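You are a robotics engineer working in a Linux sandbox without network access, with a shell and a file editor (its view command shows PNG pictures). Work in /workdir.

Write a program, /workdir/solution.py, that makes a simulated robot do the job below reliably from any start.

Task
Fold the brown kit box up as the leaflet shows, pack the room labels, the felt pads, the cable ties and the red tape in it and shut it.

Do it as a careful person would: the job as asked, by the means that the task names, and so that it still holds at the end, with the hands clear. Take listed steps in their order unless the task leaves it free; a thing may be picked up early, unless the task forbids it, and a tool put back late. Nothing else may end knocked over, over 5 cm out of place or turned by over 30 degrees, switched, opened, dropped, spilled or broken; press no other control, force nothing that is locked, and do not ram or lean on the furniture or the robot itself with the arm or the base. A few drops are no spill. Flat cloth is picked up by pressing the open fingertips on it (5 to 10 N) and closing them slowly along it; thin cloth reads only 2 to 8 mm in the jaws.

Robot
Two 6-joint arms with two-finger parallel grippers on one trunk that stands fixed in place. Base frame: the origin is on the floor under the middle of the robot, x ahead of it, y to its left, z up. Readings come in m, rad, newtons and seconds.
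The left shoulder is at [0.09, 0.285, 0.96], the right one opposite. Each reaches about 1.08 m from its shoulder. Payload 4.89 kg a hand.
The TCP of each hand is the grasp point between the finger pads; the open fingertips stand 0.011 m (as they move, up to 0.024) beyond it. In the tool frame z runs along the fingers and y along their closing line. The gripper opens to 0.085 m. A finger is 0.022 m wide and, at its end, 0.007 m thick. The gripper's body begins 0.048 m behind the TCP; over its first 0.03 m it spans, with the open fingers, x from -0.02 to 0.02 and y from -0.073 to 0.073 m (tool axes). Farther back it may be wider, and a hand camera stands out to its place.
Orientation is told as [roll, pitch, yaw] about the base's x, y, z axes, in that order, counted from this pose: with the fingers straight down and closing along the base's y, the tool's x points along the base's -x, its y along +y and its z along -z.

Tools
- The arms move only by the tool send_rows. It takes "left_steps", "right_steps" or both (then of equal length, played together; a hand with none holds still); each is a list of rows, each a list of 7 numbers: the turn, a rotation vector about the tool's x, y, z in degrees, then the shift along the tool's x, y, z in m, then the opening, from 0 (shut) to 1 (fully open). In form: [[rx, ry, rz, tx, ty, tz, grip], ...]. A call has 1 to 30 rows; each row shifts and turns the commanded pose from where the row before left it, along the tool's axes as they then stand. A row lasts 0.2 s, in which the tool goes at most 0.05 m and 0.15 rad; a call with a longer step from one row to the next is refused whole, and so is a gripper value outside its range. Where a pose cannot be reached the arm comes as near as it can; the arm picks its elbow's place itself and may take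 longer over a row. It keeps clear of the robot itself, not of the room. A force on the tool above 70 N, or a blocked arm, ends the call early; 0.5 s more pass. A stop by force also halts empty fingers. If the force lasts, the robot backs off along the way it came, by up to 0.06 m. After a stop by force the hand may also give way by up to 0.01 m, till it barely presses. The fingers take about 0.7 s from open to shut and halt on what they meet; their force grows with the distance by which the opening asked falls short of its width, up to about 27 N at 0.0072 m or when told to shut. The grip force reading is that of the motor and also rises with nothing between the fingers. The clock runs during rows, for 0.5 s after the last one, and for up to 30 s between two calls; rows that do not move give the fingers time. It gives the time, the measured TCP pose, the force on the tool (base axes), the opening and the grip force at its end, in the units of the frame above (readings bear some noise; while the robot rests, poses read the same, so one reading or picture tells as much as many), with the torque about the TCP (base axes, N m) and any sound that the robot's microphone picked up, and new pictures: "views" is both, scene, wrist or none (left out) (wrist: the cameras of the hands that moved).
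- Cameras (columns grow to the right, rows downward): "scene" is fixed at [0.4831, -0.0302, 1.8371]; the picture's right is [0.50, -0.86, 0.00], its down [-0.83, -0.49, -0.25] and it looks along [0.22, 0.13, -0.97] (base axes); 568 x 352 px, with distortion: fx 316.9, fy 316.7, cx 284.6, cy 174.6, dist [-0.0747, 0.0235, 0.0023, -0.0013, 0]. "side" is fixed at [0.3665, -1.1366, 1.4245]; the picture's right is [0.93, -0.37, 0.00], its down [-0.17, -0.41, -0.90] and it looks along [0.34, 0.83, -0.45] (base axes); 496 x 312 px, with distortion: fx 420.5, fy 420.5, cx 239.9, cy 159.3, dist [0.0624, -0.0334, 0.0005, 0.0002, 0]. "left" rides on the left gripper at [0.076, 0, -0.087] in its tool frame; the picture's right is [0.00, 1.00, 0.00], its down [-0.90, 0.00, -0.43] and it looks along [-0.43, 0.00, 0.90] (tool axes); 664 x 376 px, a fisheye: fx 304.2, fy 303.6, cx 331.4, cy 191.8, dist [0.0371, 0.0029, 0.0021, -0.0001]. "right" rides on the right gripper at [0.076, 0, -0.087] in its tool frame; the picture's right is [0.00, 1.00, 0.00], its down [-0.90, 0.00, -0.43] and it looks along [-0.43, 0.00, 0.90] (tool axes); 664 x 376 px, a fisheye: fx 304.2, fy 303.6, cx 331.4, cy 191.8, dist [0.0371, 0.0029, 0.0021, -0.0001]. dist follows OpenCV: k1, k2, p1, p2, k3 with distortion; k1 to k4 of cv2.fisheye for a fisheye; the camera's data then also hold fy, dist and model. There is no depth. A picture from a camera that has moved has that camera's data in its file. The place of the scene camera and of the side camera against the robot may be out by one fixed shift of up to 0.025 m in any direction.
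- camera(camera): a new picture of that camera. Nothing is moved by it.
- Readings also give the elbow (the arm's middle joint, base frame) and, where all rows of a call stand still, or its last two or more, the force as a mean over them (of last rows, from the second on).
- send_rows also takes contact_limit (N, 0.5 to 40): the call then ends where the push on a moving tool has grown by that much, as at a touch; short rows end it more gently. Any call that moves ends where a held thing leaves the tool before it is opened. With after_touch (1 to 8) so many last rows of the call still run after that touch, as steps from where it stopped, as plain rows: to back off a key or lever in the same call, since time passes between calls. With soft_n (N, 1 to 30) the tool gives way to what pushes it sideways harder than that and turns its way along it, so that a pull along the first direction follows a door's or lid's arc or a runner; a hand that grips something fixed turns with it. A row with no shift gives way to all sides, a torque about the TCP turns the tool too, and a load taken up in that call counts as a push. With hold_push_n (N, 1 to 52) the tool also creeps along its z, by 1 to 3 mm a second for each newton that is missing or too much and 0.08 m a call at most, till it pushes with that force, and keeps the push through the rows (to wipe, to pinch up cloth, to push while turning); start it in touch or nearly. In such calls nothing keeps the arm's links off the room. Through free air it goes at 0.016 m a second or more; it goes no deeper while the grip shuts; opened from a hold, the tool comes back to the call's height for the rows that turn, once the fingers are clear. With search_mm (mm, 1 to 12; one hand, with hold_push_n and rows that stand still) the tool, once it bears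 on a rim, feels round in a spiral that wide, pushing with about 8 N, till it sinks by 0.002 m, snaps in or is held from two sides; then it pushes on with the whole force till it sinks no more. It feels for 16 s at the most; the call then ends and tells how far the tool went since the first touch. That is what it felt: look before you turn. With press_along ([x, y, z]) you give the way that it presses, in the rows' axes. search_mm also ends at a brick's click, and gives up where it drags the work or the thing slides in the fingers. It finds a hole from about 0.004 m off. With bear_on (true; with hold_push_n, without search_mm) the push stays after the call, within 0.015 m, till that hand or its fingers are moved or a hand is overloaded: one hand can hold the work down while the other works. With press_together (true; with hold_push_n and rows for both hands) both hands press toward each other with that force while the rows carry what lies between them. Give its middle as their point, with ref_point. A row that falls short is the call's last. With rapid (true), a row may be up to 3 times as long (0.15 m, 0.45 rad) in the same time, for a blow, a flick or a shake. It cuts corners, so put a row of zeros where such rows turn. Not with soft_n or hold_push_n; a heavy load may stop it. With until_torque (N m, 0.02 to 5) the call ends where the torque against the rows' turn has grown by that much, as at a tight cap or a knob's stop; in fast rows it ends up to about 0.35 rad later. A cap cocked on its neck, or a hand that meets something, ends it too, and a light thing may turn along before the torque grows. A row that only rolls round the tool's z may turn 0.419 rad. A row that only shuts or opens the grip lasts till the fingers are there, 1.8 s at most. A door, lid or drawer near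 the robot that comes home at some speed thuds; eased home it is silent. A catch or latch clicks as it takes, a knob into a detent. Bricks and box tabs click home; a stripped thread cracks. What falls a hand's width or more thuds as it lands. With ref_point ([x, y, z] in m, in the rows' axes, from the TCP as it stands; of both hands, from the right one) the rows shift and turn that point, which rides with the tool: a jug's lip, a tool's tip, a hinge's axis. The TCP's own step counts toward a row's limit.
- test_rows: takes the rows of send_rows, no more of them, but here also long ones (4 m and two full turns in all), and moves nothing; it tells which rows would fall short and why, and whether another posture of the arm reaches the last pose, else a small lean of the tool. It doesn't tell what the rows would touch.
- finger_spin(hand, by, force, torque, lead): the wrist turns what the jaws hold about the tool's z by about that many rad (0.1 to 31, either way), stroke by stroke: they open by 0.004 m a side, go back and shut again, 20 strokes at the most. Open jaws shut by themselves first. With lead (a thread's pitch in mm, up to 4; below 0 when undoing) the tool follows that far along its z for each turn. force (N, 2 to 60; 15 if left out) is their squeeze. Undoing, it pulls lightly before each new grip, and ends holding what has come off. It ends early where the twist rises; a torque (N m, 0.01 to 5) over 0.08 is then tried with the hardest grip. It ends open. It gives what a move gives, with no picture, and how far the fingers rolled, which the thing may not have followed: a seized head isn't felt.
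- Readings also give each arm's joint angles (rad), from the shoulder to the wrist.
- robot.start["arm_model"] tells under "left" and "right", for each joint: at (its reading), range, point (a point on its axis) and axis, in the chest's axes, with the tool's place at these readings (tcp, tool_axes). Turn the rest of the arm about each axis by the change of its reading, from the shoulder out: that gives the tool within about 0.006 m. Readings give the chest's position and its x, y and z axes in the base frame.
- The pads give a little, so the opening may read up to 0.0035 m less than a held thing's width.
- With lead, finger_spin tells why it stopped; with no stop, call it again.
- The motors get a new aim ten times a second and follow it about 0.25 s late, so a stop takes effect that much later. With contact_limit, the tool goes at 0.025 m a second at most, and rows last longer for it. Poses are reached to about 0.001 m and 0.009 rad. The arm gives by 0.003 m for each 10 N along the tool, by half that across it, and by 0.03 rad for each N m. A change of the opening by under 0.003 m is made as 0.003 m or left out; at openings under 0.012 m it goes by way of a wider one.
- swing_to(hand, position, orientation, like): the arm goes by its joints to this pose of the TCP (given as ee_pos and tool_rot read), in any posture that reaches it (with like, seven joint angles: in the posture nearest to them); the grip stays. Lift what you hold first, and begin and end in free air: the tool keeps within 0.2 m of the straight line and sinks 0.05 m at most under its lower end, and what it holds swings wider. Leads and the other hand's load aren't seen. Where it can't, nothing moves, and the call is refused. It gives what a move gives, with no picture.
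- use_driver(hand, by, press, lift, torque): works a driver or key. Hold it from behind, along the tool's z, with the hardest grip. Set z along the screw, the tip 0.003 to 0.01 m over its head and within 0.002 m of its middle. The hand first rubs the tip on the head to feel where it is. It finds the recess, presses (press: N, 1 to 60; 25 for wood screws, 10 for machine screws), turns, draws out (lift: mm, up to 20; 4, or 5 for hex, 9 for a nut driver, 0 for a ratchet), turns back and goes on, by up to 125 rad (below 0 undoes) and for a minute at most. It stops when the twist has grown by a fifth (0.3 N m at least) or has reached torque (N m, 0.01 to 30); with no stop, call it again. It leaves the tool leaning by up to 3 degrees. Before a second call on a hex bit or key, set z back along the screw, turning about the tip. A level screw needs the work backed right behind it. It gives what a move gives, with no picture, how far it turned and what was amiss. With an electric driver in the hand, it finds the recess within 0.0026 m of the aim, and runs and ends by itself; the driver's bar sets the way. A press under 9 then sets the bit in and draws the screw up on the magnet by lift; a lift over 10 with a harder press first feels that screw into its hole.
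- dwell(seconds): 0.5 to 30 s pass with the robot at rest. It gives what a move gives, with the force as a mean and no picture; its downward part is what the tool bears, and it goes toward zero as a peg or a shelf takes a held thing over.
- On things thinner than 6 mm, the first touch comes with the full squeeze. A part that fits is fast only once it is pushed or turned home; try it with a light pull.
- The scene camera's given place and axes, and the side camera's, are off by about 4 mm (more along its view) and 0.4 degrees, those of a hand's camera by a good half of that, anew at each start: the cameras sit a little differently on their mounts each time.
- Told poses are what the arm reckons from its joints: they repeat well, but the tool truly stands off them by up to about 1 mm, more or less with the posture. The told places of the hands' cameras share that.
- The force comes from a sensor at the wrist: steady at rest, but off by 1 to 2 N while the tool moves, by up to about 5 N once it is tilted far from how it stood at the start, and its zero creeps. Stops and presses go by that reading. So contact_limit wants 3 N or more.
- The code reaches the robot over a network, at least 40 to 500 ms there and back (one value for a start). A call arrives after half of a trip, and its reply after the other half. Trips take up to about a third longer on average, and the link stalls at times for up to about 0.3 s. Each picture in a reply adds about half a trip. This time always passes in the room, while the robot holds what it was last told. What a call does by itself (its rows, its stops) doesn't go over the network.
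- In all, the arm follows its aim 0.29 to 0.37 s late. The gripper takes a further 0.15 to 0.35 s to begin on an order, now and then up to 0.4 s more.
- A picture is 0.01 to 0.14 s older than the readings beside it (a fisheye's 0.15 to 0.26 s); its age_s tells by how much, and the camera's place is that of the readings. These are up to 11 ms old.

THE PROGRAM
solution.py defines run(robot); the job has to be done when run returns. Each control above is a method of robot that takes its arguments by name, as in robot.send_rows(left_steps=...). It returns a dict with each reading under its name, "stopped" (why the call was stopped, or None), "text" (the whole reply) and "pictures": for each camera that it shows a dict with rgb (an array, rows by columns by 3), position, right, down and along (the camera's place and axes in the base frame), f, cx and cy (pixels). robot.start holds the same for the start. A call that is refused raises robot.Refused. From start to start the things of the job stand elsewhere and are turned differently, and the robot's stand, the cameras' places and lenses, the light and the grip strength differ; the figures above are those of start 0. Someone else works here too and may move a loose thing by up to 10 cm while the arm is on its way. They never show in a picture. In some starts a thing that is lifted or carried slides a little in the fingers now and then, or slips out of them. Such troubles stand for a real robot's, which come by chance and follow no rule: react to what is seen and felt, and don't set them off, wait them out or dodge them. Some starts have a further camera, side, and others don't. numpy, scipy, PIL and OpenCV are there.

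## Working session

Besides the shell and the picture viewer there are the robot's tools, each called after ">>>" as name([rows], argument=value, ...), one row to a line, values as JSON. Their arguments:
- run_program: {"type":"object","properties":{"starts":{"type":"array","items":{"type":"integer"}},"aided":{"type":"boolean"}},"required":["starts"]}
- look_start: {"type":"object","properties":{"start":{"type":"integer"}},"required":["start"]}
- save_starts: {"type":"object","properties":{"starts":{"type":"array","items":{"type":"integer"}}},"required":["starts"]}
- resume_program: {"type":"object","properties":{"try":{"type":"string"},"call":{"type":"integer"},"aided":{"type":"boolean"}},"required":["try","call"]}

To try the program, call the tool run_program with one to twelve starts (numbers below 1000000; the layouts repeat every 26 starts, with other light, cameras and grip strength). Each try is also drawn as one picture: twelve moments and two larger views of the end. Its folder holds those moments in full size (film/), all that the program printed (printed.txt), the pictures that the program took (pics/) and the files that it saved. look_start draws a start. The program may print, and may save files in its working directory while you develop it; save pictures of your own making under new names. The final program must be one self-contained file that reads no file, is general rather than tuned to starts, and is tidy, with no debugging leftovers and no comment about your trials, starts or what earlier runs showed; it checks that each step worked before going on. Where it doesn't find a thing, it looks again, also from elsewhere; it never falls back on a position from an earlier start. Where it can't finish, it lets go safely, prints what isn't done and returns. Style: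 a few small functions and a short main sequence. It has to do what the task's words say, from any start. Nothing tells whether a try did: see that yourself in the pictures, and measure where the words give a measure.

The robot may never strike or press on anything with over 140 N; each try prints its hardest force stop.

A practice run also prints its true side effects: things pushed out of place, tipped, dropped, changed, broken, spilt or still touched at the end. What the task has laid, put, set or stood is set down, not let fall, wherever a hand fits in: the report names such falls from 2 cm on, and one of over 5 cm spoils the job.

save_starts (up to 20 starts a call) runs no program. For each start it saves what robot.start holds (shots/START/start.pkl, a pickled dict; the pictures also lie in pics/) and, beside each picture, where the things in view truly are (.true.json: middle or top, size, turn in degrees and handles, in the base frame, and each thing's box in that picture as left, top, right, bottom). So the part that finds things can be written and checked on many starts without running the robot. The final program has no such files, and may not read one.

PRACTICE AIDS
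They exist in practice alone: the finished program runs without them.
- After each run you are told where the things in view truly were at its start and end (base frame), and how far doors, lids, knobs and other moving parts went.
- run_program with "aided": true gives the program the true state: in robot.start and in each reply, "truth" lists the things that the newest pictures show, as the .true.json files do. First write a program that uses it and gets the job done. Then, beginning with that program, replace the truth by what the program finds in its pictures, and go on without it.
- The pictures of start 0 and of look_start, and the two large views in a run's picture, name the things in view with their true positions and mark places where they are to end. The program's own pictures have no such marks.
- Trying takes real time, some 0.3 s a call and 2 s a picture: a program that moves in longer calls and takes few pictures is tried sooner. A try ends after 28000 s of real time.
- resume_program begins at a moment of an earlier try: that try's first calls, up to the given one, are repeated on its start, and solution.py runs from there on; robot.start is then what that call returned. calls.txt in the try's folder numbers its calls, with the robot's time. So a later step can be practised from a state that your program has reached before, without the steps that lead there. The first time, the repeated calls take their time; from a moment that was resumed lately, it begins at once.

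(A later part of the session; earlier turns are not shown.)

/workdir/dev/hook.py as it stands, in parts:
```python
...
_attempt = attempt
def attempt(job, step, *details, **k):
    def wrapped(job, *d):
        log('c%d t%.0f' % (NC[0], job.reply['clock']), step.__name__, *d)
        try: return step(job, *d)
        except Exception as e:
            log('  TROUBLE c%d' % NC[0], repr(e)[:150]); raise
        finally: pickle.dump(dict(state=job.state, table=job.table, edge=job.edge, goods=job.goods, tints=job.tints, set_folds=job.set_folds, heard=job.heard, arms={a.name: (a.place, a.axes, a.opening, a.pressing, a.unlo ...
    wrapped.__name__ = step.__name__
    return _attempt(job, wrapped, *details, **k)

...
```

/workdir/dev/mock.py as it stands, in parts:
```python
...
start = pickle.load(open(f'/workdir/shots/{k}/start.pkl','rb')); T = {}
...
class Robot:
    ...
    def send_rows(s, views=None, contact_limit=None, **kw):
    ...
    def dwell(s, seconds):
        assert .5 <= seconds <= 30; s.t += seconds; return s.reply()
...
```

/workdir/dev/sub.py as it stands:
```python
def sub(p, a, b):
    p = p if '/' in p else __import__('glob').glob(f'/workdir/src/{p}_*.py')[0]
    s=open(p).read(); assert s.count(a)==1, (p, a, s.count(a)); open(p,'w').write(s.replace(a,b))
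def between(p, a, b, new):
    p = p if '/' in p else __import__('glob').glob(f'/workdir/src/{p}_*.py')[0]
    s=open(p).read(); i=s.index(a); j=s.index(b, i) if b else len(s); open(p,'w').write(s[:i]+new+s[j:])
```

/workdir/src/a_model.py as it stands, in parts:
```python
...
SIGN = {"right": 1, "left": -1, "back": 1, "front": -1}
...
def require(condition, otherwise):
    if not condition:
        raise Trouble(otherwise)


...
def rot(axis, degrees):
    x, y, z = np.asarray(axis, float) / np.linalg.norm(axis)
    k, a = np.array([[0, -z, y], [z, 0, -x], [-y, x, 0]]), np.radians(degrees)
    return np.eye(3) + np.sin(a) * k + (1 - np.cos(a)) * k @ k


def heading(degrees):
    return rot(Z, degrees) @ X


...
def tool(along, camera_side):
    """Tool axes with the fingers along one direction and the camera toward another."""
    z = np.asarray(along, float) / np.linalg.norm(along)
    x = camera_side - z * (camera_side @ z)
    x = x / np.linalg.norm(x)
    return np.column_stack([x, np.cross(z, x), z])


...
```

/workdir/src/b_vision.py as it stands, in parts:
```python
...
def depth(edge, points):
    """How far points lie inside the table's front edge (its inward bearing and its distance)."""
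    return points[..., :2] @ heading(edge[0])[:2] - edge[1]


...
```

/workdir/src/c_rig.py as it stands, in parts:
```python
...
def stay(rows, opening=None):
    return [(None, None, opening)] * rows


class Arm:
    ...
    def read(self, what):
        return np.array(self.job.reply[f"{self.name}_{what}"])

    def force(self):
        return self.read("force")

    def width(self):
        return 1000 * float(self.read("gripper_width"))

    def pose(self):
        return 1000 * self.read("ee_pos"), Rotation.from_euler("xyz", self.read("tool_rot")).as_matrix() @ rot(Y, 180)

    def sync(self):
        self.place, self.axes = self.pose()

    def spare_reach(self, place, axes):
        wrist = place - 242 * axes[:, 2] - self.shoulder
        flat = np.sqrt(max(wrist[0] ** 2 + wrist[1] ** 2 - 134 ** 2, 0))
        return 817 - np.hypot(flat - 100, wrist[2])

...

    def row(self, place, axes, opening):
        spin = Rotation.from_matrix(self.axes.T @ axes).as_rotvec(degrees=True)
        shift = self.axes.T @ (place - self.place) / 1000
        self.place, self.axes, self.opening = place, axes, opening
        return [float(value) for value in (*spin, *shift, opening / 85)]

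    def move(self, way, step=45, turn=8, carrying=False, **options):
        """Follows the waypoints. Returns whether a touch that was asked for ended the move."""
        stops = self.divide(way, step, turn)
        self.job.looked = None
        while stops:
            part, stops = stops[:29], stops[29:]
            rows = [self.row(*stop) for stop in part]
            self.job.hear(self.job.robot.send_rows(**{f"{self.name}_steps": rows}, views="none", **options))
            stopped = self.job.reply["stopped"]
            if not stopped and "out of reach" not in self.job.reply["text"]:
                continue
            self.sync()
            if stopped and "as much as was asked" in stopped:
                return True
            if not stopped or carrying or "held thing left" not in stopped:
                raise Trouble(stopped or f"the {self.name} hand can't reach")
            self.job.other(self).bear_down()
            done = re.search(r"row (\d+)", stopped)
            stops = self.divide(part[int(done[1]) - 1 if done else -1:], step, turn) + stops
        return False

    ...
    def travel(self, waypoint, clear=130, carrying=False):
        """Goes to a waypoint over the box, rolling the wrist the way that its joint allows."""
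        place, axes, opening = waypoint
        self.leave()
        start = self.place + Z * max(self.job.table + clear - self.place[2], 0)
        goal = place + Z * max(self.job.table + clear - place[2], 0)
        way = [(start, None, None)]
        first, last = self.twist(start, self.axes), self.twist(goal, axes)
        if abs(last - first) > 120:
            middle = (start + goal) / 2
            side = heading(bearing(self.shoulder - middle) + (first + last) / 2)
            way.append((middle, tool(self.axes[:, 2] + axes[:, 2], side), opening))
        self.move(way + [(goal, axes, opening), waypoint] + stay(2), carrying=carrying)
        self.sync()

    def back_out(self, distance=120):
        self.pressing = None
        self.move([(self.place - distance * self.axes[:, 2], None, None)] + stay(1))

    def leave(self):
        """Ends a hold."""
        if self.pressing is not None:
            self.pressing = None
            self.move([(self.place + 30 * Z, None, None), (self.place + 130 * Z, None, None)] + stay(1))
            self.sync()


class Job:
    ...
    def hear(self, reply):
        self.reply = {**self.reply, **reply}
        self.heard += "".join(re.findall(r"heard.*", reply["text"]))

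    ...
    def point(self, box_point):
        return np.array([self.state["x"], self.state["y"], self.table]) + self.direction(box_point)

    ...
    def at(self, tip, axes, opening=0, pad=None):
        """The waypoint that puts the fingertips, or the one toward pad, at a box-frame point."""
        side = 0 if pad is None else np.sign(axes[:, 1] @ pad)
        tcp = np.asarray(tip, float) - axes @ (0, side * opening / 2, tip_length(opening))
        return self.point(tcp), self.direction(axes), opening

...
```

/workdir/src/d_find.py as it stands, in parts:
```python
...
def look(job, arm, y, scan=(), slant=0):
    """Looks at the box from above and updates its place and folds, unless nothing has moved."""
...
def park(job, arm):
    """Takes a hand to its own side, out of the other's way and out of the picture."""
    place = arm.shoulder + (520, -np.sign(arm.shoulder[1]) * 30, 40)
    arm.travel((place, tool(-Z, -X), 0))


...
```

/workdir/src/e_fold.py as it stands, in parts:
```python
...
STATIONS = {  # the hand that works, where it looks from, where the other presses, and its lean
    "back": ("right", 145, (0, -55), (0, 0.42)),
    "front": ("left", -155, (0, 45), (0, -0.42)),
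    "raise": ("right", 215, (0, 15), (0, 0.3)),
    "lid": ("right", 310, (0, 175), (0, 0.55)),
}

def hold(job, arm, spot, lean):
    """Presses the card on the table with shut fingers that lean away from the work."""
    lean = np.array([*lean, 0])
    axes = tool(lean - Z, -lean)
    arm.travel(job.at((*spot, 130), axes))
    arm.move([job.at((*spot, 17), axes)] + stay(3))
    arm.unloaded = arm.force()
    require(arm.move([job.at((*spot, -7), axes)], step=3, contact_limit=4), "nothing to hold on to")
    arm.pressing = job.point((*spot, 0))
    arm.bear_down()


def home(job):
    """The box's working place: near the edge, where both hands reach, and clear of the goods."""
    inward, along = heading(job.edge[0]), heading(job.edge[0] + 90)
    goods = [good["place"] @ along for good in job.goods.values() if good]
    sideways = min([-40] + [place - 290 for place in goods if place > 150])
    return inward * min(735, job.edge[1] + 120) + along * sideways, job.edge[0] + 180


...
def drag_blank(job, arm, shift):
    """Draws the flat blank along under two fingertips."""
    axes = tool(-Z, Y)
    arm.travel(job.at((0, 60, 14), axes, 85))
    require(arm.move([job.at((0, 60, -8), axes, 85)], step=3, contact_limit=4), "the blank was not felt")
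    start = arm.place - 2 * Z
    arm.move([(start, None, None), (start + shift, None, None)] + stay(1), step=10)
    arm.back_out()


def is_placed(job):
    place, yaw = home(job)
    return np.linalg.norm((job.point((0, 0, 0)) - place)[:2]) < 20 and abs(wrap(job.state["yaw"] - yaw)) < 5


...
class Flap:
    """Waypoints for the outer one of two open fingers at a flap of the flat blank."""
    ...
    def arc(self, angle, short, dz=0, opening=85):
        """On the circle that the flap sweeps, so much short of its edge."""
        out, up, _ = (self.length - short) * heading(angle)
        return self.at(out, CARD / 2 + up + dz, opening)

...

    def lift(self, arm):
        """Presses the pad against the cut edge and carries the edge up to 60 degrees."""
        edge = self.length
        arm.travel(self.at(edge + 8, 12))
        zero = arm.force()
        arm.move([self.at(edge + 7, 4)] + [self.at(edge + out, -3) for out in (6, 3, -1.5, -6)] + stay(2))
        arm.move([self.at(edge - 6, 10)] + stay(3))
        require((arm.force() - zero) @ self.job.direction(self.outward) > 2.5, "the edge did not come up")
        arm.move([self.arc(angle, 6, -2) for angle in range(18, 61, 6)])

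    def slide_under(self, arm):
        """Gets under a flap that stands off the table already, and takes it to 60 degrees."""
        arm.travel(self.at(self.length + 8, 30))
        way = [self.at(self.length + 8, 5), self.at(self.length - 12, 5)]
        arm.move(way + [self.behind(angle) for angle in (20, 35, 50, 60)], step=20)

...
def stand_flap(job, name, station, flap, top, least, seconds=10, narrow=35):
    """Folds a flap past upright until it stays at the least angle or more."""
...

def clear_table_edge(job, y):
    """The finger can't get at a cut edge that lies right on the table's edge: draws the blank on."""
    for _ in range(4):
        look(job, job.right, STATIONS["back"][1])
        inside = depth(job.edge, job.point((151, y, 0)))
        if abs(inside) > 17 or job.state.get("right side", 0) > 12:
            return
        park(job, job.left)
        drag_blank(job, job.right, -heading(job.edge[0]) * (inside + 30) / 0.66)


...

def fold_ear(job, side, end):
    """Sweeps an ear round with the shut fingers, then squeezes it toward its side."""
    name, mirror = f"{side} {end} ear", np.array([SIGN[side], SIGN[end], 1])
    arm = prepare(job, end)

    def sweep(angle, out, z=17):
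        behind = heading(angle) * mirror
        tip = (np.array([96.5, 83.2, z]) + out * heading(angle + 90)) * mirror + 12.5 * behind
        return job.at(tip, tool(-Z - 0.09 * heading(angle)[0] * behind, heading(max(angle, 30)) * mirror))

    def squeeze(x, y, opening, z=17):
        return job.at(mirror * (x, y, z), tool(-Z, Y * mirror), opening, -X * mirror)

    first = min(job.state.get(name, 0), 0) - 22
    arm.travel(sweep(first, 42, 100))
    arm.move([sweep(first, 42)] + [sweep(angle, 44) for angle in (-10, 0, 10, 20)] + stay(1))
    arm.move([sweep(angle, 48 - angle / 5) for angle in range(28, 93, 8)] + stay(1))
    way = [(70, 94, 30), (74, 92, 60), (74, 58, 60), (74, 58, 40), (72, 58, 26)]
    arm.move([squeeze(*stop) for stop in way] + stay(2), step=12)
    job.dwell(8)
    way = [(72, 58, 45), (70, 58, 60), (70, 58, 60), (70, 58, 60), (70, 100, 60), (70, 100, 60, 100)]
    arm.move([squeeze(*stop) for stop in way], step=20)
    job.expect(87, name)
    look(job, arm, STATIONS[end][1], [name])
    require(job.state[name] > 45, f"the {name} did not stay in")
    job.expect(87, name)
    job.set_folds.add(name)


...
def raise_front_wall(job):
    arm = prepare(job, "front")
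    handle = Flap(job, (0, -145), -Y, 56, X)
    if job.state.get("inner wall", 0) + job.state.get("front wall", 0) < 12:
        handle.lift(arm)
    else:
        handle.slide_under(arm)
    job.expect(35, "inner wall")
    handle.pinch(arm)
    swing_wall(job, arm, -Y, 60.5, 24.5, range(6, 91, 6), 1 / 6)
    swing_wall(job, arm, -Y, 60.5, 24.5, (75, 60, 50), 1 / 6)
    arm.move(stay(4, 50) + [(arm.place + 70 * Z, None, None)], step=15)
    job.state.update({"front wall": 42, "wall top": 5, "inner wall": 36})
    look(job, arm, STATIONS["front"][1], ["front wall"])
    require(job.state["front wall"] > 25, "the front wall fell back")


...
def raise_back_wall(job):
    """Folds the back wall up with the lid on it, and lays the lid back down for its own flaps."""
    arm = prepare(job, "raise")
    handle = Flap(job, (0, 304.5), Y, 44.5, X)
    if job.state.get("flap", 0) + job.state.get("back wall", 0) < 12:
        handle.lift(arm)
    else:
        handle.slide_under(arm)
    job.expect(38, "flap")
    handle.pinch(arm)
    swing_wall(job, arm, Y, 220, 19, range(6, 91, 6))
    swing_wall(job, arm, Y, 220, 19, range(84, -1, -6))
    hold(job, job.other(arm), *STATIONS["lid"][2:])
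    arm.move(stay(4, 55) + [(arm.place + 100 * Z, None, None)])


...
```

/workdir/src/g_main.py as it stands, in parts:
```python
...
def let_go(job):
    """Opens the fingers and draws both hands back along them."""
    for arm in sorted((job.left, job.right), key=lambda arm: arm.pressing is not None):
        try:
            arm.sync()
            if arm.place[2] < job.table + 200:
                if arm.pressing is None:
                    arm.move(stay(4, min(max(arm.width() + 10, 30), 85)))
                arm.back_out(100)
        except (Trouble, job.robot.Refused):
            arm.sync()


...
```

```bash
cd /workdir && python3 - <<'E'
exec(open('dev/sub.py').read())
between('e','    def lift(self, arm):','    def slide_under','''    def lift(self, arm):
        """Presses the pad against the cut edge and carries the edge up to 60 degrees."""
        edge = self.length
        arm.travel(self.at(edge + 8, 12))
        zero = arm.force()
        way = [self.at(edge + 7, 4)] + [self.at(edge + out, -3) for out in (6, 3, -1.5, -6)] + stay(3)
        way += [self.at(edge - 6, 3), self.at(edge - 6, 10)] + [self.arc(angle, 6, -2) for angle in range(18, 61, 6)]
        arm.move(way + stay(2))
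        require(np.linalg.norm(arm.force() - zero) > 3, "the edge did not come up")

''')
sub('e','60.5, 24.5, range(6, 91, 6)','60.5, 19, range(6, 91, 6)')
sub('e','60.5, 24.5, (75, 60, 50)','60.5, 17, (75, 60, 50)')
sub('e','220, 19, range(6, 91, 6)','220, 14, range(6, 91, 6)')
sub('e','220, 19, range(84, -1, -6)','220, 13, range(84, -1, -6)')
sub('e','''    way = [(70, 94, 30), (74, 92, 60), (74, 58, 60), (74, 58, 40), (72, 58, 26)]
    arm.move([squeeze(*stop) for stop in way] + stay(2), step=12)
    job.dwell(8)
    way = [(72, 58, 45), (70, 58, 60), (70, 58, 60), (70, 58, 60), (70, 100, 60), (70, 100, 60, 100)]
    arm.move([squeeze(*stop) for stop in way], step=20)
''','''    arm.move([squeeze(70, 96, 30), squeeze(74, 96, 60)] + stay(2), step=12)
    require(arm.width() > 55, "the fingers did not open")
    arm.move([squeeze(74, 58, 60), squeeze(74, 58, 40), squeeze(72, 58, 26)] + stay(2), step=12)
    job.dwell(8)
    arm.move([squeeze(72, 58, 45), squeeze(70, 58, 60)] + stay(2))
    arm.move([squeeze(70, 100, 60), squeeze(70, 100, 60, 100)], step=20)
''')
between('e','def hold(job','    arm.travel(job.at((*spot, 130)','''def hold(job, arm, spot, lean):
    """Presses the card on the table with shut fingers that lean away from the work."""
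    leans = [rot(Z, turn) @ (*lean, 0) for turn in (0, 15, -15, 30, -30, 45, -45)]
    options = [tool(lean - Z, -lean) for lean in leans]
    axes = max(options, key=lambda axes: min(arm.spare_reach(*job.at((*spot, 130), axes)[:2]), 25))
''')
sub('e','job.edge[1] + 120','job.edge[1] + 114')
sub('e','[:2]) < 20 and','[:2]) < 16 and')
sub('e','''    arm.travel(job.at((0, 60, 14), axes, 85))
    require(arm.move([job.at((0, 60, -8), axes, 85)]''','''    arm.travel(job.at((30, 60, 14), axes, 85))
    require(arm.move([job.at((30, 60, -8), axes, 85)]''')
between('e','def clear_table_edge','def fold_ear','''def draw_near(job):
    """Draws the blank into reach, and its near edge off the table's edge, where no finger gets at it."""
    for _ in range(5):
        look(job, job.right, STATIONS["back"][1])
        distance = depth(job.edge, job.point((0, 0, 0))) + job.edge[1]
        inside = depth(job.edge, job.point((151, 50, 0)))
        if job.state.get("right side", 0) > 12 or distance < 850 and abs(inside) > 15:
            return
        park(job, job.left)
        shift = inside + 30 if distance < 850 else distance - 810
        drag_blank(job, job.right, -heading(job.edge[0]) * shift / 0.66)


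def fold_side(job, side):
    if side == "right":
        draw_near(job)
    flap = Flap(job, (SIGN[side] * 96.5, 50), SIGN[side] * X, 54.5, Y)
    stand_flap(job, f"{side} side", "back", flap, 155, 83)


''')
sub('c','''            rows = [self.row(*stop) for stop in part]
            self.job.hear(self.job.robot.send_rows(**{f"{self.name}_steps": rows}, views="none", **options))
''','''            rows = [self.row(*pair) for pair in zip([(self.place, self.axes), *part], part)]
            self.job.hear(self.job.robot.send_rows(**{f"{self.name}_steps": rows}, views="none", **options))
            self.place, self.axes, self.opening = part[-1]
''')
between('c','    def row(self','    def move(self','''    @staticmethod
    def row(start, goal):
        spin = Rotation.from_matrix(start[1].T @ goal[1]).as_rotvec(degrees=True)
        shift = start[1].T @ (goal[0] - start[0]) / 1000
        return [float(value) for value in (*spin, *shift, goal[2] / 85)]

''')
sub('c','''        self.move([(self.place - distance * self.axes[:, 2], None, None)] + stay(1))
''','''        self.move([(self.place - distance * self.axes[:, 2], None, None)] + stay(3))
        self.sync()
''')
sub('c','''(self.place + 130 * Z, None, None)] + stay(1))''','''(self.place + 130 * Z, None, None)] + stay(3))''')
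sub('c','''waypoint] + stay(2), carrying''','''waypoint] + stay(4), carrying''')
between('g','        try:\n            arm.sync()','def attempt','''        try:
            if arm.pose()[0][2] < job.table + 200:
                if arm.pressing is None:
                    arm.move(stay(2, min(max(arm.width() + 10, 30), 85)))
                arm.back_out(100)
        except (Trouble, job.robot.Refused) as trouble:
            print(f"The {arm.name} hand is not clear: {trouble}")


''')
E
dev/mk && python3 dev/mock.py 9 2>&1 | tail -3; grep -n "sync" src/*.py | cut -c1-100
```

```text
The box is folded, packed and shut.
mock done: t=816 calls=258 pics=45
src/c_rig.py:21:        self.sync()
src/c_rig.py:35:    def sync(self):
src/c_rig.py:82:            self.sync()
src/c_rig.py:96:        self.sync()
src/c_rig.py:121:        self.sync()
src/c_rig.py:126:        self.sync()
src/c_rig.py:133:            self.sync()
```

>>> run_program(starts=[105,106,108,112,113,114,115,116], aided=true)

```text
start 105: the program ran to its end; ended at 829 s after 290 calls; force stops 0; side effects: none; picture: runs/046_start105/film.png
truly, at the start (base frame, m): brown kit box middle [0.831, 0.005, 0.741], turned 179.0 degrees; room labels middle [0.89, 0.394, 0.753], turned -89.0 degrees; brown kit box inside top [0.831, 0.004, 0.743], turned 179.0 degrees; felt pads middle [0.821, 0.341, 0.754], turned -97.0 degrees; cable ties middle [0.694, 0.386, 0.753], turned -90.0 degrees; red tape middle [0.762, 0.408, 0.753], turned -92.0 degrees; goods tray middle [0.794, 0.372, 0.746], turned -92.0 degrees; brown kit box right back ear middle [0.706, -0.106, 0.741], turned to 0.0 degrees (shut 90.0, open 0.0); brown kit box right side middle [0.707, 0.007, 0.741], turned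 to 0.0 degrees (shut 90.0, open 0.0); brown kit box right lid wing middle [0.715, -0.22, 0.741], turned to 0.0 degrees (shut 90.0, open 0.0); brown kit box right front ear middle [0.708, 0.119, 0.741], turned to -0.0 degrees (shut 90.0, open 0.0); brown kit box back wall middle [0.83, -0.109, 0.741], turned to -0.0 degrees (shut 90.0, open 0.0); brown kit box inner wall middle [0.833, 0.181, 0.741], turned to -0.0 degrees (shut 90.0, open 0.0); brown kit box lid middle [0.828, -0.218, 0.741], turned to 0.0 degrees (shut 90.0, open 0.0); brown kit box wall top middle [0.832, 0.151, 0.741], turned to -0.0 degrees (shut 90.0, open 0.0); brown kit box front wall middle [0.832, 0.12, 0.741], turned to -0.0 degrees (shut 90.0, open 0.0)
truly, at the end (base frame, m): brown kit box middle [0.712, -0.038, 0.741], turned 180.0 degrees; room labels middle [0.673, -0.067, 0.752], turned 0.0 degrees; brown kit box inside top [0.712, -0.04, 0.743], turned 180.0 degrees; felt pads middle [0.752, -0.066, 0.753], turned 179.0 degrees; cable ties middle [0.671, -0.009, 0.752], turned -1.0 degrees; red tape middle [0.747, -0.004, 0.752], turned 94.0 degrees; brown kit box right lid wing middle [0.62, -0.041, 0.775], turned to 90.0 degrees (shut 90.0, open 0.0); brown kit box wall top middle [0.712, 0.046, 0.797], turned to 88.7 degrees (shut 90.0, open 0.0); brown kit box right side middle [0.615, -0.038, 0.769], turned to 89.3 degrees (shut 90.0, open 0.0); brown kit box lid middle [0.712, -0.045, 0.796], turned to 92.4 degrees (shut 90.0, open 0.0); brown kit box right front ear middle [0.645, 0.046, 0.769], turned to 89.6 degrees (shut 90.0, open 0.0); brown kit box lid flap middle [0.712, 0.038, 0.773], turned to 86.1 degrees (shut 90.0, open 0.0); brown kit box inner wall middle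 [0.712, 0.042, 0.77], turned to 91.7 degrees (shut 90.0, open 0.0); brown kit box front wall middle [0.712, 0.049, 0.769], turned to 89.5 degrees (shut 90.0, open 0.0); brown kit box right back ear middle [0.644, -0.121, 0.769], turned to 89.5 degrees (shut 90.0, open 0.0); brown kit box back wall middle [0.711, -0.126, 0.769], turned to 87.7 degrees (shut 90.0, open 0.0)
truly, parts that move: brown kit box right back ear turns from 90 (shut) to 0 (open) degrees: 0 at the start, -27.3 to 147.5 on the way, 89.5 at the end; brown kit box right side turns from 90 (shut) to 0 (open) degrees: 0 at the start, 0 to 146.1 on the way, 89.3 at the end; brown kit box right lid wing turns from 90 (shut) to 0 (open) degrees: 0 at the start, 0 to 152 on the way, 90 at the end; brown kit box right front ear turns from 90 (shut) to 0 (open) degrees: -0 at the start, -27.3 to 147.2 on the way, 89.6 at the end; brown kit box back wall turns from 90 (shut) to 0 (open) degrees: -0 at the start, -0.1 to 90.5 on the way, 87.7 at the end; brown kit box inner wall turns from 90 (shut) to 0 (open) degrees: -0 at the start, -0 to 121.7 on the way, 91.7 at the end; brown kit box lid turns from 90 (shut) to 0 (open) degrees: 0 at the start, -1.1 to 92.5 on the way, 92.4 at the end; brown kit box wall top turns from 90 (shut) to 0 (open) degrees: -0 at the start, -1.2 to 91.1 on the way, 88.7 at the end
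The box is folded, packed and shut.

start 106: the program ran to its end; ended at 837 s after 308 calls; force stops 0; side effects: none; picture: runs/046_start106/film.png
truly, at the start (base frame, m): brown kit box middle [0.763, -0.087, 0.741], turned 165.0 degrees; room labels middle [0.864, 0.357, 0.753], turned -81.0 degrees; brown kit box inside top [0.762, -0.089, 0.743], turned 165.0 degrees; felt pads middle [0.803, 0.295, 0.754], turned -89.0 degrees; cable ties middle [0.672, 0.322, 0.753], turned -82.0 degrees; red tape middle [0.736, 0.353, 0.753], turned -84.0 degrees; brown kit box right back ear middle [0.613, -0.163, 0.741], turned to 0.0 degrees (shut 90.0, open 0.0); brown kit box right side middle [0.643, -0.054, 0.741], turned to 0.0 degrees (shut 90.0, open 0.0); brown kit box right front ear middle [0.673, 0.054, 0.741], turned to -0.0 degrees (shut 90.0, open 0.0); brown kit box right lid wing middle [0.593, -0.276, 0.741], turned to 0.0 degrees (shut 90.0, open 0.0); brown kit box back wall middle [0.732, -0.197, 0.741], turned to -0.0 degrees (shut 90.0, open 0.0); brown kit box lid middle [0.703, -0.302, 0.741], turned to 0.0 degrees (shut 90.0, open 0.0); brown kit box front wall middle [0.793, 0.023, 0.741], turned to -0.0 degrees (shut 90.0, open 0.0); goods tray middle [0.772, 0.322, 0.746], turned -84.0 degrees; brown kit box wall top middle [0.801, 0.053, 0.741], turned to -0.0 degrees (shut 90.0, open 0.0); brown kit box inner wall middle [0.809, 0.082, 0.741], turned to -0.0 degrees (shut 90.0, open 0.0)
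truly, at the end (base frame, m): brown kit box middle [0.709, -0.039, 0.741], turned 180.0 degrees; room labels middle [0.669, -0.068, 0.752], turned 0.0 degrees; brown kit box inside top [0.709, -0.041, 0.743], turned 180.0 degrees; felt pads middle [0.747, -0.066, 0.753], turned -1.0 degrees; cable ties middle [0.669, -0.011, 0.752], turned 0.0 degrees; red tape middle [0.743, -0.007, 0.752], turned 111.0 degrees; brown kit box right lid wing middle [0.617, -0.042, 0.775], turned to 90.1 degrees (shut 90.0, open 0.0); brown kit box right side middle [0.612, -0.038, 0.769], turned to 89.3 degrees (shut 90.0, open 0.0); brown kit box wall top middle [0.709, 0.044, 0.797], turned to 89.5 degrees (shut 90.0, open 0.0); brown kit box lid middle [0.709, -0.046, 0.796], turned to 92.5 degrees (shut 90.0, open 0.0); brown kit box right front ear middle [0.642, 0.045, 0.769], turned to 89.6 degrees (shut 90.0, open 0.0); brown kit box lid flap middle [0.709, 0.037, 0.773], turned to 86.0 degrees (shut 90.0, open 0.0); brown kit box inner wall middle [0.709, 0.041, 0.769], turned to 90.9 degrees (shut 90.0, open 0.0); brown kit box front wall middle [0.709, 0.048, 0.769], turned to 89.5 degrees (shut 90.0, open 0.0); brown kit box right back ear middle [0.641, -0.122, 0.769], turned to 89.5 degrees (shut 90.0, open 0.0); brown kit box back wall middle [0.708, -0.127, 0.769], turned to 87.7 degrees (shut 90.0, open 0.0)
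truly, parts that move: brown kit box right back ear turns from 90 (shut) to 0 (open) degrees: 0 at the start, -27 to 146.3 on the way, 89.5 at the end; brown kit box right side turns from 90 (shut) to 0 (open) degrees: 0 at the start, 0 to 146 on the way, 89.3 at the end; brown kit box right front ear turns from 90 (shut) to 0 (open) degrees: -0 at the start, -27 to 147.4 on the way, 89.6 at the end; brown kit box right lid wing turns from 90 (shut) to 0 (open) degrees: 0 at the start, 0 to 152.2 on the way, 90.1 at the end; brown kit box back wall turns from 90 (shut) to 0 (open) degrees: -0 at the start, -0 to 90.5 on the way, 87.7 at the end; brown kit box lid turns from 90 (shut) to 0 (open) degrees: 0 at the start, -1.8 to 92.5 on the way, 92.5 at the end; brown kit box front wall turns from 90 (shut) to 0 (open) degrees: -0 at the start, -0.1 to 90.9 on the way, 89.5 at the end; brown kit box wall top turns from 90 (shut) to 0 (open) degrees: -0 at the start, -1.9 to 90.9 on the way, 89.5 at the end
The box is folded, packed and shut.

start 108: the program ran to its end; ended at 910 s after 293 calls; force stops 0; side effects: none; picture: runs/046_start108/film.png
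truly, at the start (base frame, m): brown kit box middle [0.788, -0.102, 0.741], turned -156.0 degrees; room labels middle [0.889, 0.337, 0.753], turned -93.0 degrees; brown kit box inside top [0.789, -0.103, 0.743], turned -156.0 degrees; felt pads middle [0.816, 0.289, 0.754], turned -101.0 degrees; cable ties middle [0.693, 0.342, 0.753], turned -94.0 degrees; red tape middle [0.762, 0.36, 0.753], turned -96.0 degrees; brown kit box right front ear middle [0.629, -0.05, 0.741], turned to -0.0 degrees (shut 90.0, open 0.0)
truly, at the end (base frame, m): brown kit box middle [0.712, -0.04, 0.741], turned 179.0 degrees; room labels middle [0.672, -0.069, 0.752], turned -2.0 degrees; brown kit box inside top [0.712, -0.042, 0.743], turned 179.0 degrees; felt pads middle [0.751, -0.069, 0.753], turned 179.0 degrees; cable ties middle [0.673, -0.012, 0.752], turned -2.0 degrees; red tape middle [0.748, -0.011, 0.752], turned 109.0 degrees; brown kit box right lid wing middle [0.62, -0.041, 0.775], turned to 90.4 degrees (shut 90.0, open 0.0); brown kit box wall top middle [0.714, 0.044, 0.797], turned to 88.9 degrees (shut 90.0, open 0.0); brown kit box right side middle [0.615, -0.038, 0.769], turned to 89.3 degrees (shut 90.0, open 0.0); brown kit box lid middle [0.711, -0.047, 0.796], turned to 92.4 degrees (shut 90.0, open 0.0); brown kit box right front ear middle [0.646, 0.045, 0.769], turned to 89.6 degrees (shut 90.0, open 0.0); brown kit box lid flap middle [0.713, 0.036, 0.773], turned to 86.1 degrees (shut 90.0, open 0.0); brown kit box inner wall middle [0.713, 0.04, 0.77], turned to 91.5 degrees (shut 90.0, open 0.0); brown kit box front wall middle [0.714, 0.047, 0.769], turned to 89.5 degrees (shut 90.0, open 0.0); brown kit box right back ear middle [0.642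, -0.122, 0.769], turned to 89.5 degrees (shut 90.0, open 0.0); brown kit box back wall middle [0.71, -0.128, 0.769], turned to 87.7 degrees (shut 90.0, open 0.0)
truly, parts that move: brown kit box right front ear turns from 90 (shut) to 0 (open) degrees: -0 at the start, -27.9 to 148 on the way, 89.6 at the end; brown kit box inner wall turns from 90 (shut) to 0 (open) degrees: 0 at the start, 0 to 124.6 on the way, 91.5 at the end; brown kit box right back ear turns from 90 (shut) to 0 (open) degrees: 0 at the start, -27.9 to 146.9 on the way, 89.5 at the end; brown kit box right lid wing turns from 90 (shut) to 0 (open) degrees: 0 at the start, 0 to 152.4 on the way, 90.4 at the end; brown kit box right side turns from 90 (shut) to 0 (open) degrees: 0 at the start, 0 to 146.6 on the way, 89.3 at the end; brown kit box lid turns from 90 (shut) to 0 (open) degrees: 0 at the start, -0.9 to 92.5 on the way, 92.4 at the end; brown kit box back wall turns from 90 (shut) to 0 (open) degrees: -0 at the start, -0.1 to 90.5 on the way, 87.7 at the end; brown kit box lid flap turns from 90 (shut) to 0 (open) degrees: 0 at the start, -0.9 to 104.1 on the way, 86.1 at the end
The box is folded, packed and shut.

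start 112: the program ran to its end; ended at 830 s after 287 calls; force stops 0; side effects: none; picture: runs/046_start112/film.png
truly, at the start (base frame, m): brown kit box middle [0.805, -0.023, 0.741], turned 165.0 degrees; room labels middle [0.895, 0.31, 0.753], turned -87.0 degrees; brown kit box inside top [0.804, -0.025, 0.743], turned 165.0 degrees; felt pads middle [0.828, 0.255, 0.754], turned -95.0 degrees; cable ties middle [0.7, 0.295, 0.753], turned -88.0 degrees; red tape middle [0.767, 0.32, 0.753], turned -90.0 degrees; brown kit box right back ear middle [0.655, -0.099, 0.741], turned to 0.0 degrees (shut 90.0, open 0.0); brown kit box right lid wing middle [0.635, -0.212, 0.741], turned to 0.0 degrees (shut 90.0, open 0.0); brown kit box right side middle [0.685, 0.01, 0.741], turned to 0.0 degrees (shut 90.0, open 0.0); brown kit box back wall middle [0.774, -0.133, 0.741], turned to -0.0 degrees (shut 90.0, open 0.0); goods tray middle [0.8, 0.285, 0.746], turned -90.0 degrees; brown kit box right front ear middle [0.715, 0.118, 0.741], turned to -0.0 degrees (shut 90.0, open 0.0); brown kit box lid middle [0.746, -0.239, 0.741], turned to 0.0 degrees (shut 90.0, open 0.0)
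truly, at the end (base frame, m): brown kit box middle [0.713, -0.045, 0.741], turned 179.0 degrees; room labels middle [0.671, -0.075, 0.752], turned -1.0 degrees; brown kit box inside top [0.713, -0.047, 0.743], turned 179.0 degrees; felt pads middle [0.752, -0.073, 0.753], turned -1.0 degrees; cable ties middle [0.672, -0.016, 0.752], turned 0.0 degrees; red tape middle [0.749, -0.012, 0.752], turned 118.0 degrees; brown kit box right lid wing middle [0.621, -0.046, 0.775], turned to 90.5 degrees (shut 90.0, open 0.0); brown kit box wall top middle [0.715, 0.039, 0.797], turned to 89.2 degrees (shut 90.0, open 0.0); brown kit box lid middle [0.713, -0.052, 0.796], turned to 92.4 degrees (shut 90.0, open 0.0); brown kit box right side middle [0.616, -0.043, 0.769], turned to 89.3 degrees (shut 90.0, open 0.0); brown kit box right front ear middle [0.647, 0.04, 0.769], turned to 89.6 degrees (shut 90.0, open 0.0); brown kit box lid flap middle [0.714, 0.031, 0.773], turned to 86.1 degrees (shut 90.0, open 0.0); brown kit box inner wall middle [0.715, 0.035, 0.77], turned to 91.2 degrees (shut 90.0, open 0.0); brown kit box front wall middle [0.715, 0.042, 0.769], turned to 89.5 degrees (shut 90.0, open 0.0); brown kit box right back ear middle [0.644, -0.127, 0.769], turned to 89.5 degrees (shut 90.0, open 0.0); brown kit box back wall middle [0.711, -0.132, 0.769], turned to 87.7 degrees (shut 90.0, open 0.0)
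truly, parts that move: brown kit box right back ear turns from 90 (shut) to 0 (open) degrees: 0 at the start, -27.9 to 146.1 on the way, 89.5 at the end; brown kit box right lid wing turns from 90 (shut) to 0 (open) degrees: 0 at the start, 0 to 153 on the way, 90.5 at the end; brown kit box right side turns from 90 (shut) to 0 (open) degrees: 0 at the start, 0 to 146.8 on the way, 89.3 at the end; brown kit box back wall turns from 90 (shut) to 0 (open) degrees: -0 at the start, -0 to 90.5 on the way, 87.7 at the end; brown kit box right front ear turns from 90 (shut) to 0 (open) degrees: -0 at the start, -27.9 to 146.7 on the way, 89.6 at the end; brown kit box lid turns from 90 (shut) to 0 (open) degrees: 0 at the start, -1.6 to 92.5 on the way, 92.4 at the end; brown kit box inner wall turns from 90 (shut) to 0 (open) degrees: 0 at the start, 0 to 123.9 on the way, 91.2 at the end; brown kit box lid flap turns from 90 (shut) to 0 (open) degrees: 0 at the start, -0.5 to 104.9 on the way, 86.1 at the end
The box is folded, packed and shut.

start 113: the program ran to its end; ended at 847 s after 304 calls; force stops 0; side effects: none; picture: runs/046_start113/film.png
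truly, at the start (base frame, m): brown kit box middle [0.829, -0.036, 0.741], turned 145.0 degrees; room labels middle [0.869, 0.396, 0.753], turned -90.0 degrees; brown kit box inside top [0.828, -0.037, 0.743], turned 145.0 degrees; felt pads middle [0.799, 0.345, 0.754], turned -98.0 degrees; cable ties middle [0.674, 0.392, 0.753], turned -91.0 degrees; red tape middle [0.742, 0.413, 0.753], turned -93.0 degrees; brown kit box right lid wing middle [0.606, -0.156, 0.741], turned to 0.0 degrees (shut 90.0, open 0.0); brown kit box right back ear middle [0.663, -0.057, 0.741], turned to 0.0 degrees (shut 90.0, open 0.0); brown kit box right side middle [0.727, 0.035, 0.741], turned to 0.0 degrees (shut 90.0, open 0.0); brown kit box lid middle [0.701, -0.219, 0.741], turned to 0.0 degrees (shut 90.0, open 0.0); brown kit box back wall middle [0.763, -0.129, 0.741], turned to -0.0 degrees (shut 90.0, open 0.0); brown kit box lid flap middle [0.641, -0.304, 0.741], turned to 0.0 degrees (shut 90.0, open 0.0); goods tray middle [0.773, 0.377, 0.746], turned -93.0 degrees; brown kit box right front ear middle [0.792, 0.128, 0.741], turned to -0.0 degrees (shut 90.0, open 0.0); brown kit box left lid wing middle [0.791, -0.287, 0.741], turned to 0.0 degrees (shut 90.0, open 0.0); brown kit box left back ear middle [0.866, -0.199, 0.741], turned to 0.0 degrees (shut 90.0, open 0.0)
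truly, at the end (base frame, m): brown kit box middle [0.707, -0.041, 0.741], turned 180.0 degrees; room labels middle [0.669, -0.068, 0.752], turned 0.0 degrees; brown kit box inside top [0.707, -0.043, 0.743], turned 180.0 degrees; felt pads middle [0.744, -0.068, 0.753], turned 179.0 degrees; cable ties middle [0.671, -0.012, 0.752], turned 0.0 degrees; red tape middle [0.742, -0.008, 0.752], turned 97.0 degrees; brown kit box right lid wing middle [0.615, -0.044, 0.775], turned to 90.5 degrees (shut 90.0, open 0.0); brown kit box wall top middle [0.707, 0.042, 0.797], turned to 90.0 degrees (shut 90.0, open 0.0); brown kit box lid middle [0.707, -0.048, 0.796], turned to 92.5 degrees (shut 90.0, open 0.0); brown kit box right side middle [0.61, -0.04, 0.769], turned to 89.3 degrees (shut 90.0, open 0.0); brown kit box right front ear middle [0.64, 0.043, 0.769], turned to 89.6 degrees (shut 90.0, open 0.0); brown kit box lid flap middle [0.707, 0.035, 0.773], turned to 86.1 degrees (shut 90.0, open 0.0); brown kit box inner wall middle [0.707, 0.039, 0.769], turned to 90.4 degrees (shut 90.0, open 0.0); brown kit box front wall middle [0.707, 0.046, 0.769], turned to 89.5 degrees (shut 90.0, open 0.0); brown kit box right back ear middle [0.639, -0.124, 0.769], turned to 89.5 degrees (shut 90.0, open 0.0); brown kit box back wall middle [0.706, -0.129, 0.769], turned to 87.7 degrees (shut 90.0, open 0.0)
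truly, parts that move: brown kit box right lid wing turns from 90 (shut) to 0 (open) degrees: 0 at the start, 0 to 152.9 on the way, 90.5 at the end; brown kit box right back ear turns from 90 (shut) to 0 (open) degrees: 0 at the start, -27.9 to 147.6 on the way, 89.5 at the end; brown kit box right side turns from 90 (shut) to 0 (open) degrees: 0 at the start, 0 to 146.5 on the way, 89.3 at the end; brown kit box lid turns from 90 (shut) to 0 (open) degrees: 0 at the start, -1.5 to 92.5 on the way, 92.5 at the end; brown kit box back wall turns from 90 (shut) to 0 (open) degrees: -0 at the start, -0.3 to 90.4 on the way, 87.7 at the end; brown kit box lid flap turns from 90 (shut) to 0 (open) degrees: 0 at the start, -0.9 to 104.2 on the way, 86.1 at the end; brown kit box right front ear turns from 90 (shut) to 0 (open) degrees: -0 at the start, -27.9 to 147.1 on the way, 89.6 at the end; brown kit box left lid wing turns from 90 (shut) to 0 (open) degrees: 0 at the start, 0 to 151.5 on the way, 89.7 at the end
pack felt pads: stopped in row 18 (left hand): the held thing left the tool; the commanded pose is now the measured one
The box is folded, packed and shut.

start 114: the program ran to its end; ended at 836 s after 301 calls; force stops 0; side effects: none; picture: runs/046_start114/film.png
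truly, at the start (base frame, m): brown kit box middle [0.83, -0.028, 0.741], turned 156.0 degrees; room labels middle [0.879, 0.352, 0.753], turned -80.0 degrees; brown kit box inside top [0.829, -0.03, 0.743], turned 156.0 degrees; felt pads middle [0.82, 0.288, 0.754], turned -88.0 degrees; cable ties middle [0.688, 0.312, 0.753], turned -81.0 degrees; red tape middle [0.751, 0.345, 0.753], turned -83.0 degrees; brown kit box right back ear middle [0.671, -0.081, 0.741], turned to 0.0 degrees (shut 90.0, open 0.0); brown kit box right lid wing middle [0.634, -0.19, 0.741], turned to 0.0 degrees (shut 90.0, open 0.0); brown kit box right side middle [0.716, 0.022, 0.741], turned to 0.0 degrees (shut 90.0, open 0.0); brown kit box lid middle [0.739, -0.232, 0.741], turned to 0.0 degrees (shut 90.0, open 0.0); brown kit box back wall middle [0.783, -0.133, 0.741], turned to -0.0 degrees (shut 90.0, open 0.0); goods tray middle [0.788, 0.315, 0.746], turned -83.0 degrees; brown kit box lid flap middle [0.697, -0.328, 0.741], turned to 0.0 degrees (shut 90.0, open 0.0); brown kit box right front ear middle [0.762, 0.125, 0.741], turned to -0.0 degrees (shut 90.0, open 0.0); brown kit box left lid wing middle [0.841, -0.282, 0.741], turned to 0.0 degrees (shut 90.0, open 0.0); brown kit box left back ear middle [0.897, -0.181, 0.741], turned to 0.0 degrees (shut 90.0, open 0.0)
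truly, at the end (base frame, m): brown kit box middle [0.711, -0.034, 0.741], turned -179.0 degrees; room labels middle [0.672, -0.064, 0.752], turned 2.0 degrees; brown kit box inside top [0.711, -0.035, 0.743], turned -179.0 degrees; felt pads middle [0.753, -0.061, 0.753], turned 1.0 degrees; cable ties middle [0.671, -0.006, 0.752], turned 2.0 degrees; red tape middle [0.746, -0.003, 0.752], turned 132.0 degrees; brown kit box right lid wing middle [0.62, -0.039, 0.775], turned to 90.5 degrees (shut 90.0, open 0.0); brown kit box wall top middle [0.71, 0.05, 0.797], turned to 90.0 degrees (shut 90.0, open 0.0); brown kit box lid middle [0.711, -0.041, 0.796], turned to 92.5 degrees (shut 90.0, open 0.0); brown kit box right side middle [0.614, -0.035, 0.769], turned to 89.3 degrees (shut 90.0, open 0.0); brown kit box right front ear middle [0.642, 0.049, 0.769], turned to 89.6 degrees (shut 90.0, open 0.0); brown kit box lid flap middle [0.71, 0.042, 0.773], turned to 86.0 degrees (shut 90.0, open 0.0); brown kit box inner wall middle [0.71, 0.046, 0.769], turned to 90.5 degrees (shut 90.0, open 0.0); brown kit box front wall middle [0.71, 0.053, 0.769], turned to 89.5 degrees (shut 90.0, open 0.0); brown kit box right back ear middle [0.645, -0.118, 0.769], turned to 89.5 degrees (shut 90.0, open 0.0); brown kit box back wall middle [0.713, -0.121, 0.769], turned to 87.7 degrees (shut 90.0, open 0.0)
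truly, parts that move: brown kit box right back ear turns from 90 (shut) to 0 (open) degrees: 0 at the start, -26.6 to 147.1 on the way, 89.5 at the end; brown kit box right lid wing turns from 90 (shut) to 0 (open) degrees: 0 at the start, 0 to 152.8 on the way, 90.5 at the end; brown kit box right side turns from 90 (shut) to 0 (open) degrees: 0 at the start, 0 to 145.9 on the way, 89.3 at the end; brown kit box lid turns from 90 (shut) to 0 (open) degrees: 0 at the start, -1.3 to 92.5 on the way, 92.5 at the end; brown kit box back wall turns from 90 (shut) to 0 (open) degrees: -0 at the start, -0.2 to 90.5 on the way, 87.7 at the end; brown kit box lid flap turns from 90 (shut) to 0 (open) degrees: 0 at the start, -1 to 106.9 on the way, 86 at the end; brown kit box right front ear turns from 90 (shut) to 0 (open) degrees: -0 at the start, -26.7 to 147.3 on the way, 89.6 at the end; brown kit box left lid wing turns from 90 (shut) to 0 (open) degrees: 0 at the start, 0 to 151.5 on the way, 89.8 at the end
The box is folded, packed and shut.

start 115: the program ran to its end; ended at 857 s after 298 calls; force stops 0; side effects: none; picture: runs/046_start115/film.png
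truly, at the start (base frame, m): brown kit box middle [0.822, -0.13, 0.741], turned 170.0 degrees; room labels middle [0.859, 0.338, 0.753], turned -84.0 degrees; brown kit box inside top [0.822, -0.131, 0.743], turned 170.0 degrees; felt pads middle [0.795, 0.279, 0.754], turned -92.0 degrees; cable ties middle [0.665, 0.313, 0.753], turned -85.0 degrees; red tape middle [0.731, 0.341, 0.753], turned -87.0 degrees; brown kit box right side middle [0.7, -0.108, 0.741], turned to 0.0 degrees (shut 90.0, open 0.0); brown kit box right back ear middle [0.68, -0.219, 0.741], turned to 0.0 degrees (shut 90.0, open 0.0); brown kit box right front ear middle [0.719, 0.003, 0.741], turned to -0.0 degrees (shut 90.0, open 0.0); brown kit box right lid wing middle [0.671, -0.334, 0.741], turned to 0.0 degrees (shut 90.0, open 0.0); brown kit box back wall middle [0.802, -0.242, 0.741], turned to -0.0 degrees (shut 90.0, open 0.0); brown kit box front wall middle [0.842, -0.017, 0.741], turned to -0.0 degrees (shut 90.0, open 0.0); goods tray middle [0.765, 0.308, 0.746], turned -87.0 degrees; brown kit box wall top middle [0.847, 0.013, 0.741], turned to -0.0 degrees (shut 90.0, open 0.0); brown kit box inner wall middle [0.852, 0.043, 0.741], turned to 0.0 degrees (shut 90.0, open 0.0)
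truly, at the end (base frame, m): brown kit box middle [0.709, -0.039, 0.741], turned 180.0 degrees; room labels middle [0.67, -0.068, 0.752], turned -1.0 degrees; brown kit box inside top [0.709, -0.041, 0.743], turned 180.0 degrees; felt pads middle [0.749, -0.066, 0.753], turned -1.0 degrees; cable ties middle [0.67, -0.01, 0.752], turned -1.0 degrees; red tape middle [0.743, -0.006, 0.752], turned 111.0 degrees; brown kit box right lid wing middle [0.617, -0.042, 0.775], turned to 90.1 degrees (shut 90.0, open 0.0); brown kit box right side middle [0.612, -0.038, 0.769], turned to 89.3 degrees (shut 90.0, open 0.0); brown kit box wall top middle [0.71, 0.045, 0.797], turned to 89.3 degrees (shut 90.0, open 0.0); brown kit box lid middle [0.709, -0.046, 0.796], turned to 92.5 degrees (shut 90.0, open 0.0); brown kit box right front ear middle [0.642, 0.045, 0.769], turned to 89.6 degrees (shut 90.0, open 0.0); brown kit box lid flap middle [0.71, 0.037, 0.773], turned to 86.1 degrees (shut 90.0, open 0.0); brown kit box inner wall middle [0.71, 0.041, 0.77], turned to 91.2 degrees (shut 90.0, open 0.0); brown kit box front wall middle [0.71, 0.048, 0.769], turned to 89.5 degrees (shut 90.0, open 0.0); brown kit box right back ear middle [0.641, -0.122, 0.769], turned to 89.5 degrees (shut 90.0, open 0.0); brown kit box back wall middle [0.708, -0.127, 0.769], turned to 87.7 degrees (shut 90.0, open 0.0)
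truly, parts that move: brown kit box right side turns from 90 (shut) to 0 (open) degrees: 0 at the start, 0 to 146.3 on the way, 89.3 at the end; brown kit box right back ear turns from 90 (shut) to 0 (open) degrees: 0 at the start, -27.9 to 147.6 on the way, 89.5 at the end; brown kit box right front ear turns from 90 (shut) to 0 (open) degrees: -0 at the start, -27.9 to 147.5 on the way, 89.6 at the end; brown kit box right lid wing turns from 90 (shut) to 0 (open) degrees: 0 at the start, 0 to 152.3 on the way, 90.1 at the end; brown kit box back wall turns from 90 (shut) to 0 (open) degrees: -0 at the start, -0 to 90.5 on the way, 87.7 at the end; brown kit box front wall turns from 90 (shut) to 0 (open) degrees: -0 at the start, -0.1 to 90.9 on the way, 89.5 at the end; brown kit box wall top turns from 90 (shut) to 0 (open) degrees: -0 at the start, -1 to 90.9 on the way, 89.3 at the end; brown kit box inner wall turns from 90 (shut) to 0 (open) degrees: 0 at the start, 0 to 123.8 on the way, 91.2 at the end
The box is folded, packed and shut.

start 116: the program ran to its end; ended at 891 s after 342 calls; force stops 0; side effects: none; picture: runs/046_start116/film.png
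truly, at the start (base frame, m): brown kit box middle [0.803, 0.038, 0.741], turned 179.0 degrees; room labels middle [0.792, 0.48, 0.753], turned 1.0 degrees; brown kit box inside top [0.803, 0.036, 0.743], turned 179.0 degrees; felt pads middle [0.844, 0.411, 0.754], turned -7.0 degrees; cable ties middle [0.799, 0.285, 0.753], turned 0.0 degrees; red tape middle [0.776, 0.353, 0.753], turned -2.0 degrees; brown kit box right back ear middle [0.676, -0.072, 0.741], turned to 0.0 degrees (shut 90.0, open 0.0); brown kit box right lid wing middle [0.684, -0.187, 0.741], turned to 0.0 degrees (shut 90.0, open 0.0); brown kit box right side middle [0.679, 0.04, 0.741], turned to 0.0 degrees (shut 90.0, open 0.0); brown kit box back wall middle [0.8, -0.077, 0.741], turned to -0.0 degrees (shut 90.0, open 0.0); brown kit box lid middle [0.798, -0.186, 0.741], turned to 0.0 degrees (shut 90.0, open 0.0); goods tray middle [0.813, 0.385, 0.746], turned -2.0 degrees; brown kit box lid flap middle [0.795, -0.29, 0.741], turned to 0.0 degrees (shut 90.0, open 0.0); brown kit box right front ear middle [0.682, 0.153, 0.741], turned to -0.0 degrees (shut 90.0, open 0.0)
truly, at the end (base frame, m): brown kit box middle [0.73, -0.04, 0.741], turned 180.0 degrees; room labels middle [0.692, -0.07, 0.752], turned 0.0 degrees; brown kit box inside top [0.73, -0.041, 0.743], turned 180.0 degrees; felt pads middle [0.769, -0.068, 0.753], turned 0.0 degrees; cable ties middle [0.692, -0.013, 0.752], turned 0.0 degrees; red tape middle [0.764, -0.007, 0.752], turned -15.0 degrees; brown kit box lid flap middle [0.729, -0.24, 0.94], turned to 56.1 degrees (shut 90.0, open 0.0); goods tray middle [0.813, 0.385, 0.746], turned -2.0 degrees; brown kit box right lid wing middle [0.637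, -0.192, 0.863], turned to 90.5 degrees (shut 90.0, open 0.0); brown kit box lid middle [0.729, -0.209, 0.849], turned to 17.0 degrees (shut 90.0, open 0.0); brown kit box left lid wing middle [0.821, -0.192, 0.863], turned to 91.4 degrees (shut 90.0, open 0.0); brown kit box right back ear middle [0.662, -0.124, 0.769], turned to 87.0 degrees (shut 90.0, open 0.0); brown kit box back wall middle [0.729, -0.147, 0.76], turned to 42.4 degrees (shut 90.0, open 0.0); brown kit box left back ear middle [0.797, -0.125, 0.769], turned to 85.9 degrees (shut 90.0, open 0.0); brown kit box right side middle [0.633, -0.04, 0.769], turned to 89.2 degrees (shut 90.0, open 0.0)
truly, parts that move: brown kit box right back ear turns from 90 (shut) to 0 (open) degrees: 0 at the start, -27.9 to 146.3 on the way, 87 at the end; brown kit box right lid wing turns from 90 (shut) to 0 (open) degrees: 0 at the start, 0 to 151.8 on the way, 90.5 at the end; brown kit box right side turns from 90 (shut) to 0 (open) degrees: 0 at the start, 0 to 146.5 on the way, 89.2 at the end; brown kit box back wall turns from 90 (shut) to 0 (open) degrees: -0 at the start, -0 to 82.4 on the way, 42.4 at the end; brown kit box lid turns from 90 (shut) to 0 (open) degrees: 0 at the start, -1.3 to 36.9 on the way, 17 at the end; brown kit box lid flap turns from 90 (shut) to 0 (open) degrees: 0 at the start, -1.5 to 104.3 on the way, 56.1 at the end; brown kit box right front ear turns from 90 (shut) to 0 (open) degrees: -0 at the start, -27.9 to 148.4 on the way, 89.6 at the end; brown kit box inner wall turns from 90 (shut) to 0 (open) degrees: -0 at the start, -0 to 124 on the way, 94.2 at the end
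pack cable ties: the cable ties can't be seen
pack cable ties: stopped in row 11 (left hand): the arm was blocked (forearm on something outside); the commanded pose is now the measured one
The left hand is not clear: stopped in row 2 (left hand): the arm was blocked (forearm on something outside); the commanded pose is now the measured one
pack cable ties: the cable ties can't be seen
pack cable ties: stopped in row 11 (left hand): the arm was blocked (forearm on something outside); the commanded pose is now the measured one
The left hand is not clear: stopped in row 2 (left hand): the arm was blocked; the commanded pose is now the measured one
Not done: pack cable ties, and the steps after it.
```

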